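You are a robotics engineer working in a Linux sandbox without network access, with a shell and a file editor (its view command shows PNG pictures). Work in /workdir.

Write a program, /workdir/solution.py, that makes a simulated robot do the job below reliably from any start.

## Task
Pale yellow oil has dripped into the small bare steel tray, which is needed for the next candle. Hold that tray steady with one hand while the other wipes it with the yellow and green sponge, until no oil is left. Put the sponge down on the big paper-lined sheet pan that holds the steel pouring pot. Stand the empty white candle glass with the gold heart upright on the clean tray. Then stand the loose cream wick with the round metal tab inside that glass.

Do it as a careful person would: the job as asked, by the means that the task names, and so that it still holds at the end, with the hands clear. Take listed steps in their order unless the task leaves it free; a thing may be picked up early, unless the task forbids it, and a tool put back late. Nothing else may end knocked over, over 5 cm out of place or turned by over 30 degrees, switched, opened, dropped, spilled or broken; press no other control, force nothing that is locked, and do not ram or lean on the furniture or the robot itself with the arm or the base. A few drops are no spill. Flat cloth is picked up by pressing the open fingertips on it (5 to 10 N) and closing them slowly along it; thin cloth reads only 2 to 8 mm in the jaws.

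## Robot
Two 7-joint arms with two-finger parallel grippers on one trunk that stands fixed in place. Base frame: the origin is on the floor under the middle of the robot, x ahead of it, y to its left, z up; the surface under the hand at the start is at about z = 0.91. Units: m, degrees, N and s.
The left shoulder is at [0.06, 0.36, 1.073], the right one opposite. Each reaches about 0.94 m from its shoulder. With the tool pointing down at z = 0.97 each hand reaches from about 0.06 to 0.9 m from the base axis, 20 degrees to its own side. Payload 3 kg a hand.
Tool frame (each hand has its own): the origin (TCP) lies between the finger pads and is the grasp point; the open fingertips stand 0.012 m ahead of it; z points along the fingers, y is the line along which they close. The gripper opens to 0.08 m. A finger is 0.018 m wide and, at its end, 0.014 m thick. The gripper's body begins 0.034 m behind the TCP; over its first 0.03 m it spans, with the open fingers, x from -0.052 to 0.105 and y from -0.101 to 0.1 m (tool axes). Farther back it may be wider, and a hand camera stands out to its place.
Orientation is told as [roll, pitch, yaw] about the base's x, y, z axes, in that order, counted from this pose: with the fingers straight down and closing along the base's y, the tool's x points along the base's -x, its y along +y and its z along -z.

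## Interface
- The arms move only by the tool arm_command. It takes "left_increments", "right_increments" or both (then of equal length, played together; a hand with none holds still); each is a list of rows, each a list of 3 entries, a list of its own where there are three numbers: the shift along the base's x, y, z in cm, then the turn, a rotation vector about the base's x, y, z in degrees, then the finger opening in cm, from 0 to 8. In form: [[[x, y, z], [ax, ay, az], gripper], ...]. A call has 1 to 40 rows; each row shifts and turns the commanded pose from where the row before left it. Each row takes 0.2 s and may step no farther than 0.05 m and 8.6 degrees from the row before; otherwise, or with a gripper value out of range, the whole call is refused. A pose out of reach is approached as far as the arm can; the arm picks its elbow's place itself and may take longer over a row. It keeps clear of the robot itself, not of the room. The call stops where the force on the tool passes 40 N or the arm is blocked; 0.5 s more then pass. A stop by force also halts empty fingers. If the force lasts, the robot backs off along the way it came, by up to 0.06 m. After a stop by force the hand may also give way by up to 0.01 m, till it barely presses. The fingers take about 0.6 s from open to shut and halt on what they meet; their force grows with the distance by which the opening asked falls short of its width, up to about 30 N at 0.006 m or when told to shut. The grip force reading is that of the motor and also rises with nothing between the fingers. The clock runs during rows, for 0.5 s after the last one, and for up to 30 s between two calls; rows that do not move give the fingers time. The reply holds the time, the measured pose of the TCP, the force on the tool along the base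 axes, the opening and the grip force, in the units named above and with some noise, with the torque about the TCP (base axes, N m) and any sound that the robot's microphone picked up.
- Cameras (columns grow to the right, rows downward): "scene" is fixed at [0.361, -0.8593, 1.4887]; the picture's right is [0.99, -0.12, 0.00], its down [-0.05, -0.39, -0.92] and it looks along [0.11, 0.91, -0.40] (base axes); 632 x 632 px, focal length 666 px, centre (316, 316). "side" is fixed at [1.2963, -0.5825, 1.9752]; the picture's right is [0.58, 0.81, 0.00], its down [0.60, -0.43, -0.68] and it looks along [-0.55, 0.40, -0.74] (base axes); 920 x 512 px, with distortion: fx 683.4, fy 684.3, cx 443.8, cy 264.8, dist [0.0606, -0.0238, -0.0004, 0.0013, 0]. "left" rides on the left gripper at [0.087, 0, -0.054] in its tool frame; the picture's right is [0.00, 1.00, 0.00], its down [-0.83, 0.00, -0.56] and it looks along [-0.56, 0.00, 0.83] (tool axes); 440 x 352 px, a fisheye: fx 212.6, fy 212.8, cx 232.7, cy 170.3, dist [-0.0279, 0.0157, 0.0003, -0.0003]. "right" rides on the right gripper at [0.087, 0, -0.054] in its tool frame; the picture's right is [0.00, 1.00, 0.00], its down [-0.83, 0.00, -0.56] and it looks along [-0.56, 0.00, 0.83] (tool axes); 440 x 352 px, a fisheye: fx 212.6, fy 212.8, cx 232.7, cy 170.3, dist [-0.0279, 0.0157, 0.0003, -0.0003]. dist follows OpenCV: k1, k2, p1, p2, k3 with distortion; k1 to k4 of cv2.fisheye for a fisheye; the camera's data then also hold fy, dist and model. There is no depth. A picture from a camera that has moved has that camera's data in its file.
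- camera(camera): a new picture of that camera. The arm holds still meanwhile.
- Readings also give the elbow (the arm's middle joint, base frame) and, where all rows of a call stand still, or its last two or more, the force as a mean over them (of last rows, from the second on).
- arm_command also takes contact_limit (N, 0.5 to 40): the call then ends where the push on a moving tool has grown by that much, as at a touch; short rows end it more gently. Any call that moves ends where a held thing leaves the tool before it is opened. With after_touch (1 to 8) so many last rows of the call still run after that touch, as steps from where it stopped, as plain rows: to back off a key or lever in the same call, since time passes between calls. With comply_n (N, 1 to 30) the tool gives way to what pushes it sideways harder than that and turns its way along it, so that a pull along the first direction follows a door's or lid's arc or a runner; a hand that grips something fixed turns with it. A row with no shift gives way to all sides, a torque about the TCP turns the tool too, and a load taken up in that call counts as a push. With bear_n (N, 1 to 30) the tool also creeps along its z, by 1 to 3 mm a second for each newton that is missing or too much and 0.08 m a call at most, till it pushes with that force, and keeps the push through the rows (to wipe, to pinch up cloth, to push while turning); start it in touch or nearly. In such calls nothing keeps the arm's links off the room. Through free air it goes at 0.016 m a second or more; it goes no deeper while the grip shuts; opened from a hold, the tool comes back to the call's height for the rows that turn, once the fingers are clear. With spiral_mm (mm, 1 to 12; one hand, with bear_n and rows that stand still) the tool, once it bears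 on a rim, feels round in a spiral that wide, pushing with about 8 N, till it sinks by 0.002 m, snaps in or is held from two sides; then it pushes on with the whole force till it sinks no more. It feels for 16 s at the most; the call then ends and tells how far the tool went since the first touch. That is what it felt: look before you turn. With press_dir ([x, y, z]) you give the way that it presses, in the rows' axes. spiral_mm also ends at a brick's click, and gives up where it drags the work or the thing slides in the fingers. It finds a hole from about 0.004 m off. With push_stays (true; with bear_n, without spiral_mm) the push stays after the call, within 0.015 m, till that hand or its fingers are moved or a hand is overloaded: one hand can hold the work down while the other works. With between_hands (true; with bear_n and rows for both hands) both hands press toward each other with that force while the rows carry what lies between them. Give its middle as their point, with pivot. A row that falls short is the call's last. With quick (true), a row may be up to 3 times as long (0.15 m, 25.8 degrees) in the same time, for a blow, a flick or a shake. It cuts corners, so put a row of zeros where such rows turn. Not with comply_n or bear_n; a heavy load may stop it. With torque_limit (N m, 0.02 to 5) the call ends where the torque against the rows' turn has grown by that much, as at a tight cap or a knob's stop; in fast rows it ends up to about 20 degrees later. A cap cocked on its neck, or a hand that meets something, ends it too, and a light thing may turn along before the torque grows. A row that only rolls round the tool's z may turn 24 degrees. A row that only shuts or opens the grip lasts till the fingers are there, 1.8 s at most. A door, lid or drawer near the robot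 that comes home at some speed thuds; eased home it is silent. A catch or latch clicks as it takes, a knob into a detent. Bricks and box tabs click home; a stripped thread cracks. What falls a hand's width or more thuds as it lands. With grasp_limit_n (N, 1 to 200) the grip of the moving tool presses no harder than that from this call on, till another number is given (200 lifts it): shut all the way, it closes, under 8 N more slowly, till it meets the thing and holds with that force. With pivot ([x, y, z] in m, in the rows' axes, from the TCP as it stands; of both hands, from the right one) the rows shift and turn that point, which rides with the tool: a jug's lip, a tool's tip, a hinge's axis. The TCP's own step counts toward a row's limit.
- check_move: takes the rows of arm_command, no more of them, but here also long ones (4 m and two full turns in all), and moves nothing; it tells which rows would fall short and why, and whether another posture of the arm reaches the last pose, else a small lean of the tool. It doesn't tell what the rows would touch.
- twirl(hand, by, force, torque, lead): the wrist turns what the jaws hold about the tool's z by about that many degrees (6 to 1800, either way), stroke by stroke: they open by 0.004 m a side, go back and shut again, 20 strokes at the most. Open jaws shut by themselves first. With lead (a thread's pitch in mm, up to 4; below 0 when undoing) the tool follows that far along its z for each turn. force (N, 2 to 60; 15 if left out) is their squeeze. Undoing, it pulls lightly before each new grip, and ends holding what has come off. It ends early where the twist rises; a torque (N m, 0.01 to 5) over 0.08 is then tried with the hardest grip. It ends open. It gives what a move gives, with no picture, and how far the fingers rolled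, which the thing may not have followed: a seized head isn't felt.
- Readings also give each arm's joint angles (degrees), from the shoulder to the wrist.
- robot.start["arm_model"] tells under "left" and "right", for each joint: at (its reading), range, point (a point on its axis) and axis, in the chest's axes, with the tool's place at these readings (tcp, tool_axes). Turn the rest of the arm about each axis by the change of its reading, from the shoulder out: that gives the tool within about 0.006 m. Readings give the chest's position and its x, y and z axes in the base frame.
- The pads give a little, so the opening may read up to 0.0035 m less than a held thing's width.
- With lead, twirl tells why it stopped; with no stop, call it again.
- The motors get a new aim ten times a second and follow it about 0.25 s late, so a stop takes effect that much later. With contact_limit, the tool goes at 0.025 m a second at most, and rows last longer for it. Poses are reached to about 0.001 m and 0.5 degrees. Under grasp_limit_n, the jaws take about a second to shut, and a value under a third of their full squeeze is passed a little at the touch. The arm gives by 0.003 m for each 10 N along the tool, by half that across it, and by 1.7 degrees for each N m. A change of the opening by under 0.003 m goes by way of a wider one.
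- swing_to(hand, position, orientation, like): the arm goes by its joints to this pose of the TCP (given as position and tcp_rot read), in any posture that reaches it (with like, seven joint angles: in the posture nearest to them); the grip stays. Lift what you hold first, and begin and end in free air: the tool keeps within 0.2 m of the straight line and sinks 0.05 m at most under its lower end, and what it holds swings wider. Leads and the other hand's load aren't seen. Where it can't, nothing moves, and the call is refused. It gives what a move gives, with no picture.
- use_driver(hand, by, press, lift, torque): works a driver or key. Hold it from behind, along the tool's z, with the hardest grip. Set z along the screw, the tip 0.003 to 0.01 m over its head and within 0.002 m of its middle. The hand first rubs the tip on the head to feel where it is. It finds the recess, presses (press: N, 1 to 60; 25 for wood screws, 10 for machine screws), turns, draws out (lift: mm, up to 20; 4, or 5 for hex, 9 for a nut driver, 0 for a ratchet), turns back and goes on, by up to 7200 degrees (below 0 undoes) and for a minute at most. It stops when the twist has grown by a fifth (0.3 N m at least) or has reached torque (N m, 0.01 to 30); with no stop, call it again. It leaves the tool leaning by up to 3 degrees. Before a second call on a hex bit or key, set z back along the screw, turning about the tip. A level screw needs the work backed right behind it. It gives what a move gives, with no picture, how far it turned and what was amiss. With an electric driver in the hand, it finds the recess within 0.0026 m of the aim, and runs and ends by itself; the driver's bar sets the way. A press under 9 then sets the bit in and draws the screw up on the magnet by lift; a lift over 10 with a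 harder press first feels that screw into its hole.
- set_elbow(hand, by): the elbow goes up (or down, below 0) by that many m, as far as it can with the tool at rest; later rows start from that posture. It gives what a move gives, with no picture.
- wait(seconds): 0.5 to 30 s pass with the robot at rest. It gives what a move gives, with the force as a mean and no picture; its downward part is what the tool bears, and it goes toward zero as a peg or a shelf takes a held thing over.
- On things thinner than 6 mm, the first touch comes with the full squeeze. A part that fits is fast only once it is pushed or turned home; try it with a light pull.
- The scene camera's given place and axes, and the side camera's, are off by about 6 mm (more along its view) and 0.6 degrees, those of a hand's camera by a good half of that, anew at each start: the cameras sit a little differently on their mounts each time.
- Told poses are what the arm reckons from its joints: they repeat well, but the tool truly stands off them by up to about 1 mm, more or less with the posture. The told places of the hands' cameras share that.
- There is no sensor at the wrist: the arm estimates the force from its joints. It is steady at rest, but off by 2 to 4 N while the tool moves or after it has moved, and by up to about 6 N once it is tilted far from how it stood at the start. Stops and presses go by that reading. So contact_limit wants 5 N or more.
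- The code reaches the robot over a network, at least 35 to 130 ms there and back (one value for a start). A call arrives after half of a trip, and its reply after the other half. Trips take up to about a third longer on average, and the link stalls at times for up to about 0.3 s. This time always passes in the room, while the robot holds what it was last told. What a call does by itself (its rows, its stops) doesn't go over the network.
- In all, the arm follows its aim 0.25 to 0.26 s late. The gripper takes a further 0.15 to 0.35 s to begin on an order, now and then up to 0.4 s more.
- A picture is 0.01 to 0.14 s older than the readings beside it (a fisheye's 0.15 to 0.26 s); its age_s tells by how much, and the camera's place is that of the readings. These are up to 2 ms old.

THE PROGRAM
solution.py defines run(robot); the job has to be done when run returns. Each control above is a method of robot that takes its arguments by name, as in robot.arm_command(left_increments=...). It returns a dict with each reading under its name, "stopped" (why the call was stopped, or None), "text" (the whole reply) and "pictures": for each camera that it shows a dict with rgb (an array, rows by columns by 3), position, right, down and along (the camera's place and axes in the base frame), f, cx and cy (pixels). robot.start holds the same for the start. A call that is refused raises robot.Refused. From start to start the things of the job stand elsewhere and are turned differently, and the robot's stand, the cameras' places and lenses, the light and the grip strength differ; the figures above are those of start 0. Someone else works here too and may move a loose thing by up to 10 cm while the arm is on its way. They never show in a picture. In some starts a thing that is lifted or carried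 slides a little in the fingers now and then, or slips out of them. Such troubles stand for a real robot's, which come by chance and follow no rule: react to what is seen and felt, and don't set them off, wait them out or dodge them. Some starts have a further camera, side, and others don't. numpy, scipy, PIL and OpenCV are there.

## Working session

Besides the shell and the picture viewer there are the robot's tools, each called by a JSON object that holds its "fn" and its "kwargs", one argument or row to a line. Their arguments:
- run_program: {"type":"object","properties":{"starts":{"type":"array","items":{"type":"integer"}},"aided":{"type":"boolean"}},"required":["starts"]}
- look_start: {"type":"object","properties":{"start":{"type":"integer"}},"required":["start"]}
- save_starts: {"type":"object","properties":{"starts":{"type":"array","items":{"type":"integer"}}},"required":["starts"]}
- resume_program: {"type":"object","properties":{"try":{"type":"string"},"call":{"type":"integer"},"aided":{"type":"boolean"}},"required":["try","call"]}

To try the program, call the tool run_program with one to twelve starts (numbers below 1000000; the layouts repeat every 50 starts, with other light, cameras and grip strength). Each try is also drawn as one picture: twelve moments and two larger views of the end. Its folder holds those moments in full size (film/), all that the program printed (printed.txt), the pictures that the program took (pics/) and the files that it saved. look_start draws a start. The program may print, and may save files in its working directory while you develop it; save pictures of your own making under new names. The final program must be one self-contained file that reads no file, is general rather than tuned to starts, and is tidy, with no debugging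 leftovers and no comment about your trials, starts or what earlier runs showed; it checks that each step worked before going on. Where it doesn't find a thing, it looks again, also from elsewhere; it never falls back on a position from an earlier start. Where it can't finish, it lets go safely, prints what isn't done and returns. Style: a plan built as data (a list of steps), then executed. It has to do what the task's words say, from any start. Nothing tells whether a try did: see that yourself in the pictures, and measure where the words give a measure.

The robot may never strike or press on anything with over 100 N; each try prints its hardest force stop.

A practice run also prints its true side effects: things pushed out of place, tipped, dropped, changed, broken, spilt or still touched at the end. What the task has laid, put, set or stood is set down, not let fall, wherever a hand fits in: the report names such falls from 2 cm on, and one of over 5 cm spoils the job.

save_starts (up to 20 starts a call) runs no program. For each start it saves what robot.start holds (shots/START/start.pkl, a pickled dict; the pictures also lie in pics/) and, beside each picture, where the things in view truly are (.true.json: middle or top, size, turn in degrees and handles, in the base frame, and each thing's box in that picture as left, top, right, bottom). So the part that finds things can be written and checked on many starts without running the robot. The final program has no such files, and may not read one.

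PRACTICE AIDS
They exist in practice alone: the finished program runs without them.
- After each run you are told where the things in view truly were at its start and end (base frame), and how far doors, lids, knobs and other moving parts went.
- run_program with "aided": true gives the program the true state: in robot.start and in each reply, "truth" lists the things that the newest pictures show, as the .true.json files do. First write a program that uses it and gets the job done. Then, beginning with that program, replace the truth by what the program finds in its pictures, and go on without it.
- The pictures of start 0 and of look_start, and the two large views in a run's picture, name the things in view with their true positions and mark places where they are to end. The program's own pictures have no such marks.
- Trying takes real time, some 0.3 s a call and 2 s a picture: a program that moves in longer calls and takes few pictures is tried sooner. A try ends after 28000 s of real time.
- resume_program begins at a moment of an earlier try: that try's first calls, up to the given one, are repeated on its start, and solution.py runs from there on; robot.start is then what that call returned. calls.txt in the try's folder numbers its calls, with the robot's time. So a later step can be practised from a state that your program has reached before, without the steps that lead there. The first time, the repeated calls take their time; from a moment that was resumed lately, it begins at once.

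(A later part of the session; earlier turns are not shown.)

```bash
cd /workdir && cat src/b_view.py
```

```text
# ---------------------------------------------------------------- pictures

def ramp(values, low, high):
    """-1 at low, +1 at high, a straight line in between."""
    return np.clip(2 * (values - low) / (high - low) - 1, -1, 1).astype(np.float32)


def white_of(picture):
    """The colour of the grey gripper body at the foot of a hand camera's picture."""
    rows, columns = picture['rgb'].shape[:2]
    return np.median(picture['rgb'][int(0.95 * rows):, columns // 3:2 * columns // 3].reshape(-1, 3), 0) + 4.0


def doubled(across, down):
    """A vector in the picture with its angle doubled, so that opposite directions count as the same."""
    return np.stack([across ** 2 - down ** 2, 2 * across * down], -1)


def edge_directions(logs):
    """For each pixel the doubled direction across the edge there; its length nears 1 on a clear edge."""
    across, down = (cv2.Sobel(logs, -1, *order, scale=1 / 8) for order in ((1, 0), (0, 1)))
    strength = cv2.GaussianBlur((across ** 2 + down ** 2).sum(-1), (0, 0), 1.0)
    return cv2.GaussianBlur(doubled(across, down).sum(2), (0, 0), 1.0) / (strength[..., None] + 0.0008)


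class View:
    """A picture of a hand's fisheye camera, with its colours counted from a known white."""

    def __init__(self, picture, white, hidden=()):
        self.position = np.array(picture['position'], float)
        self.axes = np.array([picture['right'], picture['down'], picture['along']], float)
        self.focal = np.array([picture['f'], picture.get('fy', picture['f'])], np.float32)
        self.centre = np.array([picture['cx'], picture['cy']], np.float32)
        self.lens = np.array(picture['dist'][:4], np.float32)
        rgb = cv2.GaussianBlur(picture['rgb'].astype(np.float32), (0, 0), 0.6)
        self.logs = np.log((rgb + 4) / white).astype(np.float32)
        self.clear = self._clear_part(rgb, hidden)
        self.unburnt = self.clear * (rgb.max(-1) < 235)
        light = self.logs[..., 1]
        red = (self.logs[..., 0] - light) * (rgb.min(-1) < 235)
        yellow = (light - self.logs[..., 2]) * (rgb.min(-1) < 235)
        self.strand = np.dstack([self.logs[..., 2], red + yellow, self.clear])
        self.edges = edge_directions(self.logs) * self.clear[..., None]
        self.oil = (yellow - red) * self.unburnt
        self.grey = np.minimum(ramp(np.maximum(red, yellow), 0.32, 0.14),
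                               np.maximum(ramp(light, -1.5, -1.0), -0.3)) * self.clear
        self.green = np.minimum(ramp(red, -0.02, -0.26), ramp(yellow, 0.0, 0.2)) * self.clear
        self.paper = np.minimum(ramp(red / np.maximum(yellow, 0.05), 0.80, 0.62),
                                np.minimum(ramp(yellow, 0.2, 0.32), ramp(red, 0.06, 0.16))) * self.clear

    def _clear_part(self, rgb, hidden):
        """1 inside the lens's circle where no part of the robot is in the way, else 0."""
        rows, columns = np.indices(rgb.shape[:2])
        across = (columns - self.centre[0]) / self.focal[0]
        down = (rows - self.centre[1]) / self.focal[1]
        clear = ((np.hypot(across, down) < 1.05) & (down < 0.67 - 0.3 * across ** 2)).astype(np.float32)
        return self._blank(clear, hidden)

    def _blank(self, layer, balls):
        angles = np.linspace(0, 2 * np.pi, 16)[:, None]
        for *centre, radius in balls:
            offset = np.array(centre) - self.position
            if offset @ self.axes[2] > radius:
                across = unit(np.cross(offset, self.axes[1]))
                ring = np.cos(angles) * across + np.sin(angles) * np.cross(unit(offset), across)
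                cv2.fillConvexPoly(layer, self.project(centre + radius * ring).astype(np.int32), 0)
        return layer

    def ignore_lines_in(self, balls):
        self.strand[..., 2] = self._blank(self.strand[..., 2].copy(), balls)

    def project(self, points):
        local = ((np.asarray(points) - self.position) @ self.axes.T).astype(np.float32)
        off_axis = np.hypot(local[..., 0], local[..., 1]) + 1e-9
        angle = np.minimum(np.arctan2(off_axis, local[..., 2]), 1.6)
        a2, k = angle * angle, self.lens
        bent = angle * (1 + a2 * (k[0] + a2 * (k[1] + a2 * (k[2] + a2 * k[3]))))
        return local[..., :2] * (bent / off_axis)[..., None] * self.focal + self.centre

    def read(self, layer, points):
        """The layer's values at a two-dimensional stack of points in the room; 0 outside the picture."""
        return cv2.remap(layer, self.project(points), None, cv2.INTER_LINEAR)


def seen(views, layer, points):
    """A layer's value at the points, as the mean over the views that show them."""
    total = sum(view.read(getattr(view, layer), points) for view in views)
    return total / np.maximum(sum(view.read(view.clear, points) for view in views), 1)


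def stamp(points, yaw, step):
    """A square raster, with the points (u, v) turned by the yaw about its middle; its cells add up to 1."""
    reach = math.ceil(np.linalg.norm(points[:, :2], axis=1).max() / step)
    raster = np.zeros((2 * reach + 1,) * 2, np.float32)
    np.add.at(raster, tuple((np.rint(placed([0, 0, yaw], points)[:, :2] / step).astype(int) + reach).T), 1)
    return raster / len(points)


def sweep(raster, step, points, yaws):
    """For each yaw and each cell of the raster: its mean over the points (u, v) laid there."""
    return np.array([cv2.filter2D(raster, -1, stamp(points, yaw, step), borderType=cv2.BORDER_CONSTANT)
                     for yaw in yaws])


def find_pattern(views, pattern, area, step, least):
    """Where a level pattern fits best, as (x, y, yaw), or None if it fits less well than least.

    The pattern is a list of (layer, weight, points); it looks the same after half a turn.
    """
    cells, yaws = grid(area, step), np.arange(0, 180, 6)
    scores = sum(weight * sweep(seen(views, layer, raised(cells, points[:, 2].mean())), step, points, yaws)
                 for layer, weight, points in pattern)
    turn, row, column = np.unravel_index(scores.argmax(), scores.shape)

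    def score(flats):
        return sum(weight * seen(views, layer, placed(flats, points)).mean(1) for layer, weight, points in pattern)

    flat, fit = maximise(score, [*cells[row, column], yaws[turn]], [step, step, 3], count=60)
    find_pattern.fit = fit
    return flat if fit > least else None


def band(half, z, *offsets):
    """Outlines at these distances outside a rectangle (below 0: inside it)."""
    return np.vstack([outline(half + offset, z) for offset in offsets])


# ---------------------------------------------------------------- finding the things

def find_sponge(views, area=WORK_AREA):
    top = TABLE_Z + SPONGE_HEIGHT - 0.002
    return find_pattern(views, [('green', 0.5, band(SPONGE_HALF, top, -0.0015, -0.005, -0.009, -0.018)),
                                ('green', -0.5, band(SPONGE_HALF, top, 0.0015, 0.005, 0.009))], area, 0.005, 0.45)


def find_tray(views, area=WORK_AREA):
    rim = TABLE_Z + 0.009
    return find_pattern(views, [('grey', 0.5, band(TRAY_HALF, rim, -0.004, -0.008, -0.013, -0.025)),
                                ('grey', -0.5, band(TRAY_HALF, rim, 0.0, 0.004, 0.008, 0.015))], area, 0.006, 0.4)


def find_pan(views, area=WORK_AREA):
    """The pan is tan paper inside a steel rim."""
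    table = band(PAN_HALF, TABLE_Z + 0.026, 0.006, 0.014)
    return find_pattern(views, [('grey', 0.3, band(PAN_HALF, TABLE_Z + 0.023, -0.002, -0.007, -0.012)),
                                ('paper', 0.2, band(PAPER_HALF, FLOOR_Z, -0.008, -0.04)),
                                ('grey', -0.3, table), ('paper', -0.2, table)], area, 0.008, 0.2)


def find_oil(views, tray):
    """The oily spots (u, v) on the tray's floor, and the share of the floor that could be judged."""
    step = 0.002
    half = TRAY_FLOOR_HALF - 0.004
    cells = grid((-half[0], half[0], -half[1], half[1]), step)
    points = placed(tray, raised(cells, FLOOR_Z).reshape(-1, 3)).reshape(cells.shape[:2] + (3,))
    stain = np.full(cells.shape[:2], np.nan)
    for view in views:
        fair = cv2.erode(np.float32((view.read(view.unburnt, points) > 0.99) & (view.read(view.green, points) < -0.2)),
                         np.ones((5, 5)))
        if fair.mean() > 0.2:
            oil = view.read(view.oil, points)
            oil = cv2.GaussianBlur((oil - np.median(oil[fair > 0])) * fair, (0, 0), 1.5)
            stain = np.fmin(stain, np.where(fair > 0, oil, np.nan))     # a reflection shows in one view only
    count, labels = cv2.connectedComponents(np.uint8(stain > 0.06))
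    patches = [k for k in range(1, count) if (labels == k).sum() >= 12 and stain[labels == k].max() > 0.1]
    find_oil.stain = stain
    return cells[np.isin(labels, patches)], float(np.isfinite(stain).mean())


def glass_fit(view, places, margin):
    """How well a white glass that stands on each of these places fits the picture."""
    away = unit(raised(places - view.position, 0))[:, None]
    foot, top, radius = GLASS_FOOT, GLASS_HEIGHT, GLASS_RADIUS + 0.001
    rim, base, sides = np.arange(0, 360, 10), np.arange(120, 250, 20), np.linspace(foot, top, 7)[1:-1]
    angles = np.radians(np.r_[rim, base, 90 + 0 * sides, 270 + 0 * sides])[:, None]
    middle = places[:, None] + np.r_[top + 0 * rim, foot + 0 * base, sides, sides][:, None] * UP
    outward = np.cos(angles) * away + np.sin(angles) * np.cross(UP, away)
    inner, contour, outer = (middle + (radius + k * margin) * outward for k in (-1, 0, 1))
    onward = np.where(np.arange(len(angles))[:, None] < len(rim) + len(base), np.cross(UP, outward), UP)
    tangent = unit(view.project(contour + 0.002 * onward) - view.project(contour))
    aligned = -(view.read(view.edges, contour) * doubled(tangent[..., 0], tangent[..., 1])).sum(-1)
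    step = np.tanh(np.abs(view.read(view.logs, inner) - view.read(view.logs, outer)).max(-1) / 0.25)
    grey = sum(view.read(view.grey, middle + share * radius * outward) for share in (0.35, 0.85)) / 2
    return (0.5 * aligned + 0.2 * step * view.read(view.clear, outer) + 0.3 * grey).mean(1)


def find_glass(views, area):
    """The (x, y) of the white glass, standing upright, or None."""
    def score(places, margin=0.002):
        return np.mean([glass_fit(view, places, margin) for view in views], 0)

    cells = raised(grid(area, 0.004).reshape(-1, 2), FLOOR_Z)
    rough = np.concatenate([score(part, 0.003) for part in np.array_split(cells, len(cells) // 2000 + 1)])
    place, fit = maximise(lambda places: score(places) - 500 * (places[:, 2] - FLOOR_Z) ** 2,
                          cells[rough.argmax()], [0.004, 0.004, 0.004], 6)
    find_glass.fit = [fit, 100 * (place[2] - FLOOR_Z)]
    return place[:2] if fit > 0.7 else None


def is_cream(middle, *sides):
    """Whether a line is warm in colour, or at least warmer than a cool ground."""
    return middle[..., 1] > np.minimum(np.max(sides, 0)[..., 1] + 0.035, 0.05)


def strand_evidence(middle, *sides):
    """0 to 1 for a thin cream line on an even ground: paler than a coloured one, or warmer than a grey one."""
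    low, high = np.min(sides, 0), np.max(sides, 0)
    rise = middle - high - 0.25 * (high - low)
    contrast = np.maximum(rise[..., 0] * (low[..., 1] > 0.35), rise[..., 1] * (high[..., 1] < 0.4))
    even = np.clip((0.6 - (high - low)[..., 0]) / 0.3, 0, 1)
    return np.tanh(np.maximum(contrast, 0) / 0.15) * even * low[..., 2] * is_cream(middle, *sides)


def wick_fit(view, wicks):
    """How well each of a stack of wick frames fits the picture, from 0 to 1."""
    def shown(local):
        points = wicks.position[:, None] + np.einsum('nij,mj->nmi', wicks.axes, local)
        return view.project(points), np.linalg.norm(points - view.position, axis=-1, keepdims=True)

    def read(layer, pixels):
        return cv2.remap(layer, pixels.astype(np.float32), None, cv2.INTER_LINEAR)

    def bordered(pixels, normals):
        return (read(view.edges, pixels) * doubled(normals[..., 0], normals[..., 1])).sum(-1)

    line, distance = shown(wick_shape(np.r_[np.linspace(0.01, WICK_LENGTH - 0.003, 26), WICK_LENGTH + 0.005]))
    across, radius = unit(np.gradient(line, axis=1))[..., ::-1] * [1, -1], 0.0012 * view.focal[0] / distance
    samples = [read(view.strand, line + k * (radius + 2) * across) for k in (0, -1, 1, -1.8, 1.8)]
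    borders = np.minimum(*(bordered(line + k * (radius + 0.7) * across, across) for k in (-1, 1)))
    strand = 0.6 * strand_evidence(*samples) + 0.4 * np.maximum(borders, 0) * is_cream(*samples)
    edge, _ = shown(TAB_RADIUS * heading(np.arange(0, 360, 30)))
    outward = unit(edge - edge.mean(1, keepdims=True))
    step = np.abs(read(view.logs, edge - 1.2 * outward) - read(view.logs, edge + 2.0 * outward)).max(-1)
    tab = (np.tanh(step / 0.25) * read(view.clear, edge)).mean(1)
    return 0.75 * strand[:, :-1].mean(1) + 0.25 * tab - 0.06 * strand[:, -1]       # the last point is past the tip


def rim_balls(flat, half, z, radius):
    points = placed(flat, outline(half, z, radius))
    return np.c_[points, np.full(len(points), radius)]


def lying_wick_guesses(view, area, count=6):
    """The (x, y, yaw) and bow of the places where thin pale lines follow the wick's curve best."""
    step, pad = 0.0025, 32
    cells = raised(grid(area, step / 2), FLOOR_Z + 0.005)
    raster = view.read(view.strand, cells)
    raster[..., 2] *= np.linalg.norm((cells - view.position)[..., :2], axis=-1) < 0.3      # farther off it is too thin
    lines = []
    for direction in np.arange(8) * 22.5:
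        shift = np.rint(3 * heading(direction + 90)[:2]).astype(int)
        evidence = strand_evidence(raster, *(np.roll(raster, k * shift, (0, 1)) for k in (-1, 1, -2, 2)))
        lines.append(np.pad(cv2.dilate(np.float32(evidence), np.ones((3, 3)))[::2, ::2], pad))
    rows, columns = np.array(lines[0].shape) - 2 * pad
    shape, guesses = wick_shape(np.linspace(0.01, WICK_LENGTH - 0.003, 16)), []
    for bow in (-1, 1):
        for yaw in range(0, 360, 4):
            points = placed([0, 0, yaw], np.c_[shape[:, 2] - WICK_LENGTH / 2, bow * shape[:, 0], shape[:, 1]])
            total = np.zeros((rows, columns), np.float32)
            for (i, j), along in zip(np.rint(points[:, :2] / step).astype(int) + pad, np.gradient(points, axis=0)):
                total += lines[round(bearing(along) / 22.5) % 8][i:i + rows, j:j + columns]
            _, best, _, (column, row) = cv2.minMaxLoc(total)
            guesses.append((best, np.array([area[0] + row * step, area[2] + column * step, yaw]), bow))
    chosen = []
    for _, flat, bow in sorted(guesses, key=lambda guess: -guess[0]):
        if all(length(flat[:2] - other[:2]) > 0.02 or abs(wrap(flat[2] - other[2])) > 20 for other, _ in chosen):
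            chosen.append((flat, bow))
    return chosen[:count]


def only(frames):
    return Frame(frames.position[0], frames.axes[0])


def find_lying_wick(views, area, rims):
    """The frame of the wick where it lies on its side, or None. rims are balls over shiny edges that aren't it."""
    found = []
    for view in views:
        view.ignore_lines_in(rims)
        for flat, bow in lying_wick_guesses(view, area):
            flat, fit = maximise(lambda flats: wick_fit(view, lying_wicks(flats, bow)), flat, [0.007, 0.007, 3], 7, 250)
            found.append((fit, only(lying_wicks(flat[None], bow))))
    fit, wick = max(found, key=lambda entry: entry[0])
    find_lying_wick.fit = sorted([round(f[0], 2) for f in found])[::-1]
    return wick if fit > 0.58 else None


def find_wick_in_glass(views, glass):
    """The frame of the wick where it stands or leans in the glass, or None."""
    room, found = GLASS_RADIUS - TAB_RADIUS - 0.002, []
    guesses = np.random.default_rng(0).uniform([-room, -room, 0, 0], [room, room, 360, 360], (30000, 4))
    for wicks in (standing_wicks, leaning_wicks):
        def score(places):
            fit = np.mean([wick_fit(view, wicks(glass, places)) for view in views], 0)
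            return fit - 50 * np.maximum(np.hypot(places[:, 0], places[:, 1]) - room, 0)

        for guess in guesses[np.argsort(-score(guesses))[:6]]:
            place, fit = maximise(score, guess, [0.003, 0.003, 8, 25], 7, 250)
            found.append((fit, only(wicks(glass, place[None]))))
    fit, wick = max(found, key=lambda entry: entry[0])
    find_wick_in_glass.fit = [max(f[0] for f in found[:6]), max(f[0] for f in found[6:])]
    return wick if fit > 0.3 else None


def refit_wick(views, wick, along, shift, turn):
    """The best frame near this one, and its fit.

    The wick may have shifted along its own axes and turned about them, round its point at along, by about so much.
    """
    pivot, spread = wick_shape(along), np.r_[shift, turn]

    def frames(changes):
        turns = turned(changes[:, 3:])
        return Frame(wick.position + (pivot + changes[:, :3] - turns @ pivot) @ wick.axes.T, wick.axes @ turns)

    def score(changes):
        fit = np.mean([wick_fit(view, frames(changes)) for view in views], 0)
        return fit - 0.008 * ((changes / spread) ** 2).sum(1)

    change, fit = maximise(score, np.zeros(6), spread, rounds=8, count=700)
    return only(frames(change[None])), fit


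def free_paper(views, pan, step):
    """A raster over the pan, and for each cell how far it is from anything that isn't bare paper."""
    cells = grid(around(pan, length(PAN_HALF)), step)
    offsets = cells - pan[:2]
    inside = ((np.abs(offsets @ heading(pan[2])[:2]) < PAPER_HALF[0])
              & (np.abs(offsets @ heading(pan[2] + 90)[:2]) < PAPER_HALF[1]))
    bare = seen(views, 'paper', raised(cells, FLOOR_Z)) > 0.1
    return cells, cv2.distanceTransform(np.uint8(inside & bare), cv2.DIST_L2, 5) * step
```

```bash
cd /workdir && cat src/c_choices.py src/d_arms.py
```

```text
# ---------------------------------------------------------------- choosing grips and places

SPONGE_GRIP_Z, SPONGE_PITCH, SPONGE_SQUEEZED = 0.937, -18, 0.04
HOLD_Z, HOLD_PITCH, HOLD_OPENING = 0.927, -18, 0.04
GLASS_GRIP_Z, GLASS_PITCH = 0.985, -22
WICK_GRIP_Z, WICK_PITCH = 0.927, -12
WICK_LOW_GRIP, WICK_TIP_GRIP = 0.042, 0.135     # how far from the tab the wick is pinched
WICK_SET_BACK = [0, 4, 0]                       # it topples easily toward its bow, so it is set down leaning away

Wipe = namedtuple('Wipe', 'gap hand yaw low high hold')


def choose_wipe(tray, oil, hand=None):
    """Which hand wipes, between which (u, v) the sponge's middle goes, and where the other hand presses.

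    The hands face each other along the tray, with the holding one at the end that is free of oil.
    The given hand keeps the sponge if there is room for it.
    """
    end = 1 if oil[:, 0].mean() > 0 else -1
    room = TRAY_FLOOR_HALF - SPONGE_HALF - [0.003, 0.005]
    middle = (oil.min(0) + oil.max(0)) / 2
    low, high = (np.clip(middle + sign * np.array([0.01, 0.03]), -room, room) for sign in (-1, 1))
    low[0], high[0] = np.sort(end * np.maximum(end * np.array([low[0], high[0]]), 0.02))
    centre, options = at_height(tray, FLOOR_Z), []
    for wiper in HANDS:
        yaws = [wrist_yaw(wiper, centre, tray[2] + turn) for turn in (0, 180)]
        for yaw in (yaw for yaw in yaws if yaw is not None):
            corners = placed(tray, [[u, v, SPONGE_GRIP_Z] for u in (low[0], high[0]) for v in (low[1], high[1])])
            swept = np.vstack([arm_balls(wiper, Pose(corner, yaw, SPONGE_PITCH), 0.045) for corner in corners])
            for turn in (-30, -15, 0, 15, 30, 150, 165, 180, 195, 210):
                hold_yaw = wrist_yaw(OTHER[wiper], centre, tray[2] + turn)
                tips = np.abs(placed([0, 0, turn], filled([0.009, HOLD_OPENING / 2 + 0.014], 0))[:, :2]).max(0)
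                u, v = TRAY_FLOOR_HALF - 0.003 - tips
                for aside in (-v, 0, v) if hold_yaw is not None else ():
                    hold = Pose(placed(tray, [[-end * u, aside, HOLD_Z]])[0], hold_yaw, HOLD_PITCH)
                    gap = gap_between(swept, arm_balls(OTHER[wiper], hold, HOLD_OPENING))
                    options.append((min(gap, 0.04) + 0.1 * gap - 0.1 * abs(aside)
                                    + (0.03 if wiper == hand else 0.008 if wiper == 'right' else 0),
                                    Wipe(gap, wiper, yaw, low, high, hold)))
    return max(options, key=lambda option: option[0])[1]


def wipe_strokes(wipe):
    """The sponge's way as (u, v): from the oil's middle outward, then in lanes across and along the tray."""
    shares = [(0.5, 0.5), (0.2, 0.3), (0.8, 0.3), (0.8, 0.7), (0.2, 0.7),
              (0, 0), (1, 0), (1, 1), (0, 1), (0, 0), (0.5, 0), (0.5, 1), (1, 1), (1, 0),
              (0, 0.25), (1, 0.5), (0, 0.75), (0.5, 0.5)]
    return wipe.low + np.array(shares) * (wipe.high - wipe.low)


def sponge_grip(hand, sponge, next_yaw=None):
    """The pose that takes the sponge across its width with the least turning of the wrist."""
    point = at_height(sponge, SPONGE_GRIP_Z)
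    easy = bearing(point - SHOULDER[hand])
    wanted = easy if next_yaw is None else (2 * easy + next_yaw) / 3
    yaws = [wrist_yaw(hand, point, sponge[2] + turn) for turn in (0, 180)]
    return Pose(point, min((yaw for yaw in yaws if yaw is not None), key=lambda yaw: abs(yaw - wanted)), SPONGE_PITCH)


def sponge_rest(hand, views, pan, wick, posts):
    """The pose that lays the sponge on bare paper in the pan, clear of the wick and the posts, or None."""
    step = 0.003
    cells, room = free_paper(views, pan, step)
    if wick is not None:
        for point in [wick_point(wick, along) for along in np.linspace(0, WICK_LENGTH, 16)]:
            room = np.minimum(room, np.linalg.norm(cells - point[:2], axis=-1) - 0.028)
    footprint = np.vstack([filled(SPONGE_HALF, 0, step / 2), filled([0.009, 0.036], 0, step / 2)])
    far = np.linalg.norm(cells - SHOULDER[hand][:2], axis=-1)
    options = []
    for yaw in bearing(at_height(pan, 0) - SHOULDER[hand]) + np.arange(-60, 61, 6):
        clearance = cv2.erode(np.float32(room), np.uint8(stamp(footprint, yaw, step) > 0))
        merit = np.where(clearance > 0.002, np.minimum(clearance, 0.009) - 0.08 * far, -1)
        row, column = np.unravel_index(merit.argmax(), merit.shape)
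        level = Pose(at_height(cells[row, column], SPONGE_GRIP_Z + 0.003), yaw, SPONGE_PITCH)
        hinge = np.cross(UP, heading(bearing(SHOULDER[hand] - level.position)))
        for lean in (0, 5, 10) if merit[row, column] > -1 else ():
            pose = Pose.from_axes(level.position, turned(lean * hinge) @ level.axes, yaw)
            if spare_reach(hand, pose) > -0.003 and gap_to_posts(arm_balls(hand, pose, 0.074), posts) > 0.01:
                options.append((merit[row, column] - 0.0004 * lean, pose))
    return max(options, key=lambda option: option[0])[1] if options else None


def glass_grip(centre):
    """The right hand pinches the wall on its own side and leans back toward its shoulder."""
    yaw = bearing(at_height(centre, 0) - SHOULDER['right'])
    return Pose(at_height(centre, GLASS_GRIP_Z) + (GLASS_RADIUS - 0.002) * heading(yaw - 90), yaw, GLASS_PITCH)


def glass_post(centre):
    return (centre[0], centre[1], GLASS_RADIUS, FLOOR_Z + GLASS_HEIGHT)


def wick_grip(wick):
    """The right hand pinches the lying wick near the tab, which leaves the tip free for the left."""
    point = at_height(wick_point(wick, WICK_LOW_GRIP), WICK_GRIP_Z)
    easy = easy_yaw('right', point)
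    return Pose(point, easy + np.clip(wrap(bearing(wick_direction(wick, WICK_LOW_GRIP)) - easy), -155, 155), WICK_PITCH)


def offering_pose(held):
    """The pose in which the right hand points the held wick's tip up and toward the left hand."""
    poses = [Pose([0.48, -0.12, 1.06], yaw, -45) for yaw in range(30, 150, 3)]
    return min(poses, key=lambda pose: abs(bearing(wick_direction(carried(held, pose), WICK_TIP_GRIP)) - 90))


def tip_grip(wick):
    """The left hand takes the tip with its fingers along the wick, closing in the plane of its bow."""
    along, point = -wick_direction(wick, WICK_TIP_GRIP), wick_point(wick, WICK_TIP_GRIP)
    easy = easy_yaw('left', point)
    poses = [Pose.from_axes(point, np.c_[normal, np.cross(along, normal), along], easy)
             for normal in (wick.axes[:, 1], -wick.axes[:, 1])]
    return min(poses, key=lambda pose: abs(pose.angles[0] - easy))


def standing_pose(held, tab):
    """The pose in which the left hand holds the wick upright with its tab at this point."""
    yaw = bearing(tab - SHOULDER['left'])
    axes = turned((yaw - Pose.from_axes(tab, held.axes.T, 0).angles[0]) * UP) @ held.axes.T
    return Pose.from_axes(tab - axes @ held.position, axes, yaw)


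# ---------------------------------------------------------------- moving and looking

SAFE_Z = 1.08
PARK = {hand: Pose([0.38, 0.50 * SIDE[hand], 1.22], -45 * SIDE[hand]) for hand in HANDS}
SPONGE_BALLS = np.array([[x * 0.95 - 0.003, y, 0.01 + x * 0.31, 0.022]
                         for x in (-0.032, 0, 0.032) for y in (-0.015, 0.015)])


class Trouble(Exception):
    """A step didn't work. The message tells what was seen or felt."""


def rows_between(start, goal, step):
    yaw, pitch, roll = np.abs(goal.angles - start.angles)
    return max(length(goal.position - start.position) / step, math.hypot(yaw + roll, pitch) / 8.4)


def steps_along(start, path, step):
    """The poses, one for each row, that lead from the start through the path."""
    poses = [start]
    for goal in path:
        last = poses[-1]
        shift, turn = goal.position - last.position, goal.angles - last.angles
        count = math.ceil(rows_between(last, goal, step) - 0.02)
        poses += [Pose(last.position + shift * k / count, *(last.angles + turn * k / count))
                  for k in range(1, count + 1)]
    return poses


class Arms:
    """Both arms, moved through poses in the base frame."""

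    def __init__(self, robot):
        self.robot, self.readings = robot, robot.start
        self.white = {hand: white_of(robot.start['pictures'][hand]) for hand in HANDS}
        self.opening = {hand: 0.08 for hand in HANDS}
        self.load = {hand: None for hand in HANDS}
        self.taken_at = {}      # for each hand: the pose in which it took its load
        self.loose_at = {}       # for each thing that has come loose: where the hand was

    def pose(self, hand):
        roll, pitch, yaw = self.readings[hand + '_tcp_rot']
        joints = self.readings[hand + '_joint angles']
        wound = SIDE[hand] * (joints[6] - joints[0] - joints[2])
        return Pose(self.readings[hand + '_position'], wound + wrap(yaw - wound), pitch, roll)

    def width(self, hand):
        return self.readings[hand + '_grip_width']

    def holds(self, hand, thing):
        """Whether the jaws read as they do with this thing between them."""
        width = self.width(hand)
        if thing == 'sponge':
            return self.readings[hand + '_finger_force'] > 2.5 and width < 0.06
        return 0.003 < width < 0.009 if thing == 'glass' else 0.0002 < width < 0.004

    def view(self, hand, picture):
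        """The picture without the robot's own parts, unless the wick is held in front of them."""
        if 'wick' in self.load.values():
            return View(picture, self.white[hand])
        own = finger_balls(self.width(hand))
        own = np.vstack([own, SPONGE_BALLS]) if self.load[hand] == 'sponge' else own
        other = arm_balls(OTHER[hand], self.pose(OTHER[hand]), self.width(OTHER[hand]))
        return View(picture, self.white[hand], np.vstack([balls_on(self.pose(hand), own), other]))

    def look(self, hand):
        return self.view(hand, self.robot.camera(camera=hand)['pictures'][hand])

    def _send(self, tracks, **options):
        """Plays one list of poses for each hand, all of one length. Returns why it stopped, or None."""
        rows = {hand + '_increments': [
            [(100 * (b.position - a.position)).tolist(),
             Rotation.from_matrix(b.axes @ a.axes.T).as_rotvec(degrees=True).tolist(), 100 * self.opening[hand]]
            for a, b in zip(track, track[1:])] for hand, track in tracks.items()}
        for first in range(0, max(len(part) for part in rows.values()), 40):
            self.readings = self.robot.arm_command(**{key: part[first:first + 40] for key, part in rows.items()},
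                                                   **options)
            for hand in tracks:
                thing = self.load[hand]
                if thing and not self.holds(hand, thing):
                    self.load[hand], self.loose_at[thing] = None, self.pose(hand).position
                    raise Trouble(f'the {thing} has left the {hand} hand')
            if self.readings['stopped']:
                return self.readings['stopped']
        return None

    def _play(self, tracks, rest, **options):
        """Plays the tracks, then so many rows at rest. It goes on where a load has only shifted in the jaws."""
        count = max(len(track) for track in tracks.values()) + rest
        tracks = {hand: track + track[-1:] * (count - len(track)) for hand, track in tracks.items()}
        for _ in range(4):
            stopped = self._send(tracks, **options)
            if 'left the tool' not in (stopped or ''):
                break
            row = np.sum([[rows_between(self.pose(hand), pose, 0.04) for pose in track]
                          for hand, track in tracks.items()], 0).argmin()
            tracks = {hand: [self.pose(hand)] + track[row:] for hand, track in tracks.items()}
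        return stopped

    def _follow(self, tracks, rest, **options):
        stopped = self._play(tracks, rest, **options)
        if stopped:
            raise Trouble(f'a move was stopped: {stopped}')
        for hand, track in tracks.items():
            if length(self.pose(hand).position - track[-1].position) > 0.02:
                raise Trouble(f'the {hand} hand fell short of its goal')

    def go(self, hand, *path, step=0.04, rest=1, **options):
        self._follow({hand: steps_along(self.pose(hand), path, step)}, rest, **options)

    def feel(self, hand, goal, force=6):
        """Goes slowly toward the goal, and tells whether it touched something on the way."""
        return bool(self._play({hand: steps_along(self.pose(hand), [goal], 0.004)}, 0, contact_limit=force))

    def set_opening(self, hand, opening, rest=1):
        self.opening[hand] = opening
        self._play({hand: [self.pose(hand)]}, rest)

    def closes_on(self, hand, thing, opening=0.0):
        """Closes the jaws and tells whether they have the thing. If not, they open again."""
        before = self.opening[hand]
        self.set_opening(hand, opening, 2)
        if not self.holds(hand, thing):
            self.set_opening(hand, before, 2)
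            return False
        self.load[hand], self.taken_at[hand] = thing, self.pose(hand)
        return True

    def seize(self, hand, thing, opening=0.0):
        if not self.closes_on(hand, thing, opening):
            raise Trouble(f"the {hand} hand didn't close on the {thing}")

    def release(self, hand, *openings):
        self.load[hand] = None
        for opening in openings:
            self.set_opening(hand, opening)

    def route(self, hand, goal, height=SAFE_Z):
        """A path to the goal that does its long way and its turning above the things on the table."""
        start = self.pose(hand)
        if length(goal.position[:2] - start.position[:2]) < 0.03 and length(goal.angles - start.angles) < 20:
            return [goal]
        lifted = [pose.at_height(height) for pose in (start, goal) if pose.position[2] < height - 0.005]
        return [within_reach(hand, pose) for pose in lifted] + [goal]

    def travel(self, hand, goal, other_goal=None, height=SAFE_Z, step=0.04):
        """Takes the hand to the goal. The other one goes to its own goal, or out of the way, and starts first."""
        other = OTHER[hand]
        own = steps_along(self.pose(hand), self.route(hand, goal, height), step)
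        first = steps_along(self.pose(other), self.route(other, other_goal or PARK[other], height), 0.04)
        balls = [[arm_balls(h, pose, self.opening[h]) for pose in track] for h, track in ((hand, own), (other, first))]

        def gap(row, other_row):
            return gap_between(balls[0][np.clip(row, 0, len(own) - 1)], balls[1][min(other_row, len(first) - 1)])

        wanted = min(0.05, gap(0, 0), gap(len(own), len(first))) - 0.005
        delay = next((delay for delay in range(0, len(first), 2)
                      if all(gap(row - delay, row) > wanted for row in range(len(own) + delay))), len(first))
        self._follow({hand: own[:1] * delay + own, other: first}, 1)

    def rise(self):
        """Lifts the empty hands straight up from whatever they are at."""
        low = [hand for hand in HANDS if self.load[hand] is None and self.pose(hand).position[2] < 1.02]
        if low:
            self._play({hand: steps_along(self.pose(hand), [within_reach(hand, self.pose(hand).at_height(1.04))], 0.02)
                        for hand in low}, 0)
```

```bash
cd /workdir && cat src/e_steps.py
```

```text
# ---------------------------------------------------------------- what is known, and looking again

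class Job:
    """The arms, and where each thing was last seen."""

    def __init__(self, robot):
        self.arms = Arms(robot)
        self.pan = self.tray = self.oil = self.sponge = self.glass = self.wick = None
        self.pan_views = []
        self.wipe = None            # the Wipe that was chosen
        self.sponge_home = None     # where the sponge was first taken from
        self.held_wick = None       # the wick's frame as seen from the hand that has it

    def sponge_hand(self):
        return next((hand for hand in HANDS if self.arms.load[hand] == 'sponge'), None)

    def find_wick(self, views, area):
        rims = [rim_balls(self.pan, PAN_HALF - 0.011, TABLE_Z + 0.017, 0.02),
                rim_balls(self.tray, TRAY_HALF - 0.004, TABLE_Z + 0.008, 0.008)]
        return find_lying_wick(views, area, np.vstack(rims))


def lookouts(hand, near):
    """Poses to look from: over the place where the thing was last seen, then over the whole work area."""
    spots = [(0.44, 0.2 * SIDE[hand]), (0.66, 0.15 * SIDE[hand]), (0.66, -0.1 * SIDE[hand]), (0.44, -0.1 * SIDE[hand])]
    spots = spots if near is None else [near[:2]] + sorted(spots, key=lambda spot: length(near[:2] - spot))
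    return [within_reach(hand, Pose([max(x - 0.02, 0.36), y, z], -turn * SIDE[hand], 5))
            for z, turn in ((1.15, 10), (1.09, 50)) for x, y in spots]


def search(job, hand, what, find, near=None):
    """Looks from one place after another until find sees the thing."""
    for pose in lookouts(hand, near):
        job.arms.travel(hand, pose)
        found = find([job.arms.look(hand)], WORK_AREA)
        if found is not None:
            return found
    raise Trouble(f"the {what} can't be seen")


def close_in(job, hand, what, find, thing, grip, hover):
    """Hovers over the grip and looks again, until the thing lies where the hand expects it. Returns where."""
    if thing is None or what in job.arms.loose_at:
        thing = search(job, hand, what, find, job.arms.loose_at.get(what, job.pan))
        job.arms.loose_at.pop(what, None)
    for _ in range(5):
        expected = grip(thing)
        job.arms.travel(hand, within_reach(hand, expected.shifted(hover * UP)), height=1.04)
        thing = find([job.arms.look(hand)], around(expected.position, 0.2))
        if thing is None:
            thing = search(job, hand, what, find, expected.position)
        elif (length(grip(thing).position - expected.position) < 0.02
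              and abs(wrap(grip(thing).angles[0] - expected.angles[0], 180)) < 15):
            return thing
    raise Trouble(f"the {what} doesn't stay in one place")


# ---------------------------------------------------------------- the steps

def survey(job):
    arms = job.arms
    views = [arms.view(hand, arms.robot.start['pictures'][hand]) for hand in HANDS]
    job.pan, job.tray = find_pan(views), find_tray(views)
    if job.pan is None:
        job.pan = search(job, 'right', 'sheet pan', find_pan)
    if job.tray is None:
        job.tray = search(job, 'left', 'tray', find_tray)
    over_tray = Pose([max(job.tray[0] - 0.04, 0.36), job.tray[1] + 0.06, 1.16], -15)
    over_pan = Pose([job.pan[0] - 0.07, min(job.pan[1] - 0.04, job.tray[1] - 0.24), 1.13], 10)
    arms.travel('left', over_tray, within_reach('right', over_pan))
    close = [arms.look(hand) for hand in HANDS]
    job.pan_views = close[1:]
    job.glass = find_glass(close[1:], around(job.pan, 0.26))
    job.wick = job.find_wick(close[1:], around(job.pan, 0.26))
    job.sponge = find_sponge(close + views)
    tray = find_tray(close[:1], around(job.tray, 0.25))
    job.tray = job.tray if tray is None else tray
    job.oil = find_oil(close[:1] + views, job.tray)[0]
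    if not len(job.oil):
        job.tray, job.oil = search(job, 'left', 'oil', find_oily_tray, job.tray)


def find_oily_tray(views, area):
    tray = find_tray(views, area)
    oil = () if tray is None else find_oil(views, tray)[0]
    return (tray, oil) if len(oil) else None


def pick_up_sponge(job, hand, next_yaw=None):
    arms = job.arms
    if job.sponge_hand() == OTHER[hand]:
        lay_sponge(job, OTHER[hand], sponge_grip(OTHER[hand], job.sponge_home))
    if job.sponge_hand() == hand:
        return
    arms.opening[hand] = 0.08
    job.sponge = close_in(job, hand, 'sponge', find_sponge, job.sponge,
                          lambda sponge: sponge_grip(hand, sponge, next_yaw), 0.1)
    job.sponge_home = job.sponge if job.sponge_home is None else job.sponge_home
    yaw = arms.pose(hand).angles[0]
    grip = Pose(at_height(job.sponge, SPONGE_GRIP_Z), yaw + wrap(job.sponge[2] - yaw, 180), SPONGE_PITCH)
    arms.go(hand, grip.shifted(0.026 * UP), rest=0)
    if arms.feel(hand, grip, 7) and arms.pose(hand).position[2] > SPONGE_GRIP_Z + 0.006:
        raise Trouble('the fingers met something on their way round the sponge')
    arms.seize(hand, 'sponge', SPONGE_SQUEEZED)
    arms.go(hand, within_reach(hand, grip.shifted(0.05 * UP)), step=0.025, rest=0)


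def lay_sponge(job, hand, rest):
    arms = job.arms
    arms.travel(hand, within_reach(hand, rest.shifted(0.025 * UP)), height=1.04)
    arms.feel(hand, rest.at_height(SPONGE_GRIP_Z - 0.002), 5)
    job.sponge = np.r_[arms.pose(hand).position[:2], rest.angles[0]]
    arms.release(hand, 0.049, 0.057, 0.074)
    arms.go(hand, arms.pose(hand).backed(0.03), within_reach(hand, rest.shifted(0.1 * UP)), step=0.018)


def take_sponge(job):
    job.wipe = choose_wipe(job.tray, job.oil, job.sponge_hand())
    pick_up_sponge(job, job.wipe.hand, job.wipe.yaw)


def waiting_pose(job):
    """Where the sponge waits beside the tray, far enough off not to be mirrored in it."""
    hand = job.wipe.hand
    return Pose([np.clip(job.tray[0], 0.42, 0.48), job.tray[1] + 0.29 * SIDE[hand], 1.04], job.wipe.yaw, SPONGE_PITCH)


def inspect_tray(job):
    """The holding hand looks into the tray from two heights. Tells whether the tray lay where it was expected."""
    arms, hand, hold = job.arms, OTHER[job.wipe.hand], job.wipe.hold
    inward = 0.05 * unit(at_height(job.tray, HOLD_Z) - hold.position)
    poses = [hold.shifted(0.17 * UP + inward), hold.shifted(0.09 * UP)]
    views, known = [], job.tray
    for pose in sorted(poses, key=lambda pose: length(pose.position - arms.pose(hand).position)):
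        arms.travel(hand, pose, waiting_pose(job), height=1.01)
        views.append(arms.look(hand))
    tray = find_tray(views, around(known, 0.26))
    last = find_tray(views[-1:], around(known, 0.26))
    if tray is None or last is None or length(last[:2] - tray[:2]) > 0.012:
        tray = search(job, hand, 'tray', find_tray, known) if last is None else last
        views = [arms.look(hand)]
    job.tray = np.r_[tray[:2], known[2] + wrap(tray[2] - known[2], 180)]
    oil, judged = find_oil(views, job.tray)
    if judged < 0.85:
        arms.travel(hand, hold.shifted(0.12 * UP - inward), waiting_pose(job))
        oil, judged = find_oil(views + [arms.look(hand)], job.tray)
    return oil, judged, length(job.tray[:2] - known[:2]) < 0.02 and abs(job.tray[2] - known[2]) < 10


def hold_tray(job):
    arms, hand = job.arms, OTHER[job.wipe.hand]
    arms.opening[hand] = HOLD_OPENING
    for _ in range(3):
        oil, _, in_place = inspect_tray(job)
        job.oil = oil if len(oil) else job.oil
        job.wipe = choose_wipe(job.tray, job.oil, job.wipe.hand)
        if job.wipe.hand == hand:
            raise Trouble('as the tray lies now, the hands have to change parts')
        if in_place:
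            break
    hold = job.wipe.hold
    arms.travel(hand, hold.shifted(0.018 * UP), waiting_pose(job), height=0.98)
    if not arms.feel(hand, hold.shifted(-0.007 * UP), 5) or arms.pose(hand).position[2] > HOLD_Z + 0.006:
        raise Trouble("the fingers didn't come down on the tray's floor")
    arms.go(hand, rest=6, bear_n=12, push_stays=True, press_dir=[0, 0, -1])


def wipe_tray(job):
    arms, wipe = job.arms, job.wipe
    poses = [Pose(point, wipe.yaw, SPONGE_PITCH)
             for point in placed(job.tray, raised(wipe_strokes(wipe), SPONGE_GRIP_Z))]
    outward = 0.04 * unit(at_height(poses[0].position - wipe.hold.position, 0))
    job.sponge = np.r_[poses[0].position[:2], wipe.yaw]
    arms.go(wipe.hand, poses[0].shifted(outward + 0.05 * UP), poses[0].shifted(0.02 * UP), step=0.03, rest=0)
    arms.feel(wipe.hand, poses[0].shifted(-0.003 * UP), 5)
    bear = dict(bear_n=6, press_dir=[0, 0, -1])
    arms.go(wipe.hand, rest=5, **bear)
    for part in (poses[1:9], poses[9:]):
        z = max(arms.pose(wipe.hand).position[2], SPONGE_GRIP_Z - 0.002)
        arms.go(wipe.hand, *(pose.at_height(z) for pose in part), step=0.014, rest=0, **bear)
    arms.go(wipe.hand, poses[-1].shifted(0.03 * UP), poses[-1].shifted(outward + 0.06 * UP), step=0.03, rest=0)


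def check_tray_clean(job):
    oil, judged, _ = inspect_tray(job)
    if len(oil):
        job.oil = oil
        raise Trouble('oil is still to be seen in the tray')
    if judged < 0.7:
        raise Trouble("glare hides too much of the tray's floor")


def put_sponge_on_pan(job):
    arms = job.arms
    posts = [] if job.glass is None else [glass_post(job.glass)]
    for hand in (job.sponge_hand() or 'right', 'right'):
        rest = sponge_rest(hand, job.pan_views, job.pan, job.wick, posts)
        if rest is not None:
            break
    else:
        arms.travel('right', lookouts('right', job.pan - [0.08, 0.08, 0])[0], height=1.04)
        job.pan_views = [arms.look('right')]
        raise Trouble('no bare paper is to be seen for the sponge')
    pick_up_sponge(job, hand, rest.angles[0])
    job.sponge = np.r_[rest.position[:2], rest.angles[0]]
    arms.travel(hand, within_reach(hand, rest.shifted(0.12 * UP)), height=1.04)
    view = arms.look(hand)
    under = placed(job.sponge, filled(SPONGE_HALF - 0.004, FLOOR_Z, 0.003))[None]
    if (view.read(view.paper, under) < -0.5).mean() > 0.02:
        job.pan_views = job.pan_views + [view, view]
        raise Trouble('something lies where the sponge was to go')
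    lay_sponge(job, hand, rest)


def check_sponge_on_pan(job):
    hand = min(HANDS, key=lambda hand: length(job.arms.pose(hand).position[:2] - job.sponge[:2]))
    sponge = find_sponge([job.arms.look(hand)], around(job.sponge, 0.2))
    job.sponge = search(job, 'right', 'sponge', find_sponge, job.sponge) if sponge is None else sponge
    if not lies_within(placed(job.sponge, outline(SPONGE_HALF, 0)), job.pan, PAPER_HALF + 0.012):
        raise Trouble("the sponge doesn't lie on the pan's paper")


def lies_within(points, flat, half):
    offsets = np.atleast_2d(points)[:, :2] - flat[:2]
    return all((np.abs(offsets @ heading(flat[2] + 90 * k)[:2]) <= half[k]).all() for k in (0, 1))


def take_glass(job):
    arms = job.arms
    if arms.load['right'] == 'glass':
        return
    arms.opening['right'] = 0.034
    job.glass = close_in(job, 'right', 'glass', find_glass, job.glass, glass_grip, 0.09)
    grip = glass_grip(job.glass)
    arms.go('right', grip.shifted(0.036 * UP), rest=0)
    if arms.feel('right', grip) and arms.pose('right').position[2] > GLASS_GRIP_Z + 0.005:
        raise Trouble("the fingers met something on their way round the glass's wall")
    arms.seize('right', 'glass')
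    arms.go('right', grip.shifted(0.042 * UP), step=0.014, rest=0)


def watch_tray(job):
    """The left hand looks at the tray from beside it. Tells whether the tray lay where it was expected."""
    arms, known = job.arms, job.tray
    for aside, yaw in ((0, -80), (-0.08, -62), (0.14, -104)):
        pose = Pose([max(known[0] - 0.02 + aside, 0.3), known[1] + 0.32, 1.16], yaw, -12)
        arms.go('left', *arms.route('left', pose))
        tray = find_tray([arms.look('left')], around(known, 0.28))
        if tray is not None:
            if length(tray[:2] - known[:2]) < 0.015 and abs(wrap(tray[2] - known[2], 180)) < 8:
                return True
            job.tray = tray
            return False
    raise Trouble("the tray can't be seen")


def stand_glass_on_tray(job):
    """The glass is carried low, and is first drawn back from its neighbours in the pan."""
    arms = job.arms
    start = arms.pose('right')
    if start.position[0] > job.pan[0] - 0.1:
        arms.go('right', start.shifted([-0.09, 0, 0]), step=0.02, rest=0)
    for _ in range(3):
        place = glass_grip(job.tray)
        arms.go('right', place.shifted(0.042 * UP), step=0.02)
        if watch_tray(job):
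            break
    arms.go('right', place.shifted(0.022 * UP), step=0.014, rest=0)
    if not arms.feel('right', place.shifted(-0.008 * UP)):
        raise Trouble("the glass didn't meet the tray")
    job.glass = job.tray[:2]
    arms.release('right', 0.009, 0.034)
    arms.go('right', place.shifted(0.04 * UP), place.shifted(0.11 * UP), step=0.02)


def check_glass_on_tray(job):
    glass = find_glass([job.arms.look('right')], around(job.glass, 0.15))
    job.glass = search(job, 'right', 'glass', find_glass, job.glass) if glass is None else glass
    watch_tray(job)
    if not lies_within(job.glass, job.tray, TRAY_FLOOR_HALF - GLASS_RADIUS + 0.008):
        raise Trouble("the glass doesn't stand on the tray's floor")


def look_into_glass(job):
    """The left hand looks from two sides, above a standing wick's tip. Returns the wick's frame, or None."""
    arms = job.arms
    for _ in range(2):
        over = Pose(at_height(job.glass, 1.125), bearing(at_height(job.glass, 0) - SHOULDER['left']))
        views = []
        for aside in (-0.045, 0.045):
            arms.travel('left', over.shifted(over.axes @ [-0.015, aside, 0]), height=1.11)
            views.append(arms.look('left'))
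        glass = find_glass(views, around(job.glass, 0.15))
        if glass is None:
            raise Trouble("the glass can't be seen on the tray")
        job.glass, moved = glass, length(glass - job.glass)
        if moved < 0.025:
            break
    return find_wick_in_glass(views, job.glass)


def pinch_tip(job, wick):
    """The left hand takes the wick by its tip, and tries a little to either side if it closes on nothing."""
    arms = job.arms
    for miss in (0, 0.011, -0.011):
        grip = tip_grip(wick).shifted(miss * wick.axes[:, 1])
        arms.go('left', grip.backed(0.04), grip, step=0.016)
        if arms.closes_on('left', 'wick'):
            job.held_wick = relative(wick, tip_grip(wick))
            return
    arms.go('left', grip.backed(0.05), step=0.016)
    raise Trouble("the left hand didn't get hold of the wick's tip")


def take_wick_out_of_glass(job):
    """A wick that has got loose may lean in the glass. The left hand then lifts it out."""
    arms = job.arms
    wick = look_into_glass(job) if 'wick' in arms.loose_at else None
    if wick is not None:
        arms.opening['left'] = 0.04
        arms.travel('left', tip_grip(wick).backed(0.06), height=1.12)
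        pinch_tip(job, wick)
        del arms.loose_at['wick']
        arms.go('left', arms.pose('left').shifted(0.125 * UP), step=0.018, rest=0)


def take_wick(job):
    arms = job.arms
    if 'wick' in arms.load.values():
        return
    arms.opening['right'] = 0.024
    job.wick = close_in(job, 'right', 'wick', job.find_wick, job.wick, wick_grip, 0.11)
    grip = wick_grip(job.wick)
    if gap_to_posts(arm_balls('right', grip, 0.024), [glass_post(job.glass)]) < 0:
        raise Trouble('the wick lies too near the glass to be taken')
    arms.go('right', grip.shifted(0.016 * UP), step=0.03, rest=0)
    if arms.feel('right', grip.shifted(-0.008 * UP), 5) and arms.pose('right').position[2] > WICK_GRIP_Z + 0.005:
        raise Trouble('the hand met something on its way down to the wick')
    floor = arms.pose('right').position[2]
    arms.go('right', grip.at_height(floor + 0.0015), rest=0)
    arms.seize('right', 'wick')
    job.held_wick = relative(job.wick, grip.shifted(0.0015 * UP))
    arms.go('right', within_reach('right', grip.shifted(0.05 * UP)), step=0.017, rest=0)


def hand_wick_over(job):
    """The left hand looks at the offered wick from two sides, then takes it by the tip."""
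    arms = job.arms
    if arms.load['left'] == 'wick':
        return
    offer = offering_pose(job.held_wick)
    ready = tip_grip(carried(job.held_wick, offer)).backed(0.05)
    aside = 0.05 * ready.axes[:, 1]
    arms.opening['left'] = 0.04
    arms.travel('right', offer, ready.backed(0.05).shifted(0.03 * UP), height=1.04, step=0.03)
    views = []
    for pose in (ready.shifted(aside), ready.shifted(-aside)):
        arms.go('left', pose, step=0.035)
        views.append(arms.look('left'))
    wick = carried(job.held_wick, arms.pose('right'))
    seen_wick, fit = refit_wick(views, wick, WICK_LOW_GRIP, [0.002, 0.003, 0.004], [7, 2, 6])
    if fit > 0.3 and length(wick_point(seen_wick, WICK_TIP_GRIP) - wick_point(wick, WICK_TIP_GRIP)) > 0.006:
        wick = seen_wick
    pinch_tip(job, wick)
    arms.release('right', 0.03)
    arms.go('right', arms.pose('right').backed(0.05), step=0.017, rest=0)


def hang_wick(job, height):
    """Hangs the wick with its tab at this height over the glass's middle, and corrects what the picture shows."""
    arms = job.arms
    for _ in range(4):
        arms.go('left', standing_pose(job.held_wick, at_height(job.glass, height)), step=0.018)
        view, hand = arms.look('left'), arms.pose('left')
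        expected = carried(job.held_wick, hand)
        wick, fit = refit_wick([view], expected, WICK_TIP_GRIP, [0.003, 0.003, 0.003], [5, 3, 5])
        if fit > 0.35:
            tab = wick_point(expected, WICK_TIP_GRIP) - wick.axes @ wick_shape(WICK_TIP_GRIP)
            job.held_wick = relative(Frame(tab, wick.axes), hand)
        glass = find_glass([view], around(job.glass, 0.14))
        if glass is None:
            raise Trouble("the glass can't be seen under the wick")
        job.glass, moved = glass, length(glass - job.glass)
        if moved < 0.012 and lean_of(carried(job.held_wick, hand)) < 3:
            return


def stand_wick_in_glass(job):
    arms = job.arms
    above, floor = FLOOR_Z + GLASS_HEIGHT + 0.025, FLOOR_Z + GLASS_FOOT + 0.001
    arms.travel('left', standing_pose(job.held_wick, at_height(job.glass, above) - [0, 0.08, 0]), step=0.025)
    hang_wick(job, above)
    hang_wick(job, floor + 0.018)
    tilted = Frame(job.held_wick.position, job.held_wick.axes @ turned(WICK_SET_BACK))
    pose = standing_pose(tilted, at_height(job.glass, floor))
    arms.go('left', pose.shifted(0.012 * UP), rest=0)
    if not arms.feel('left', pose.shifted(-0.016 * UP), 5):
        raise Trouble("the wick's tab didn't meet the glass's floor")
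    arms.go('left', arms.pose('left').shifted(0.001 * UP), rest=0)
    arms.release('left', *np.arange(0.0055, 0.044, 0.0037))
    arms.loose_at['wick'] = arms.pose('left').position
    arms.go('left', arms.pose('left').backed(0.05), step=0.015, rest=0)


def check_wick_in_glass(job):
    wick = look_into_glass(job)
    if wick is None or lean_of(wick) > 10:
        raise Trouble("the wick isn't seen standing in the glass")


def put_back(job):
    """What is still held is lowered where it was taken from until it touches, and let go."""
    arms = job.arms
    for hand in HANDS:
        if arms.load[hand] is not None:
            place = arms.taken_at[hand]
            arms.travel(hand, within_reach(hand, place.shifted(0.03 * UP)), height=1.04, step=0.02)
            arms.feel(hand, place.at_height(TABLE_Z + 0.012), 5)
            arms.release(hand, arms.width(hand) + 0.006, min(arms.width(hand) + 0.03, 0.08))
            arms.go(hand, within_reach(hand, arms.pose(hand).backed(0.06)), step=0.018)


def clear_hands(job):
    job.arms.travel('left', PARK['left'], height=1.13)


# ---------------------------------------------------------------- the plan

Stage = namedtuple('Stage', 'aim steps tries')

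PLAN = [
    Stage('find the things', [survey], 2),
    Stage('wipe the oil out of the tray', [take_sponge, hold_tray, wipe_tray, check_tray_clean], 4),
    Stage('put the sponge down on the sheet pan', [put_sponge_on_pan, check_sponge_on_pan], 4),
    Stage('stand the glass on the tray', [take_glass, stand_glass_on_tray, check_glass_on_tray], 4),
    Stage('stand the wick in the glass',
          [take_wick_out_of_glass, take_wick, hand_wick_over, stand_wick_in_glass, check_wick_in_glass], 4),
]
ENDING = Stage('let go and take the hands away', [put_back, clear_hands], 3)


def carry_out(job, stage):
    """Runs the stage's steps in order, from the first again after any trouble. Tells whether they all worked."""
    for _ in range(stage.tries):
        try:
            for step in stage.steps:
                step(job)
            return True
        except (Trouble, job.arms.robot.Refused) as trouble:
            print(f'{stage.aim}: {trouble}')
            job.arms.rise()
    return False


def run(robot):
    job = Job(robot)
    undone = list(PLAN)
    while undone and carry_out(job, undone[0]):
        undone.pop(0)
    if not carry_out(job, ENDING):
        undone.append(ENDING)
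    print('Not done: ' + '; '.join(stage.aim for stage in undone) if undone else 'Done.')
```

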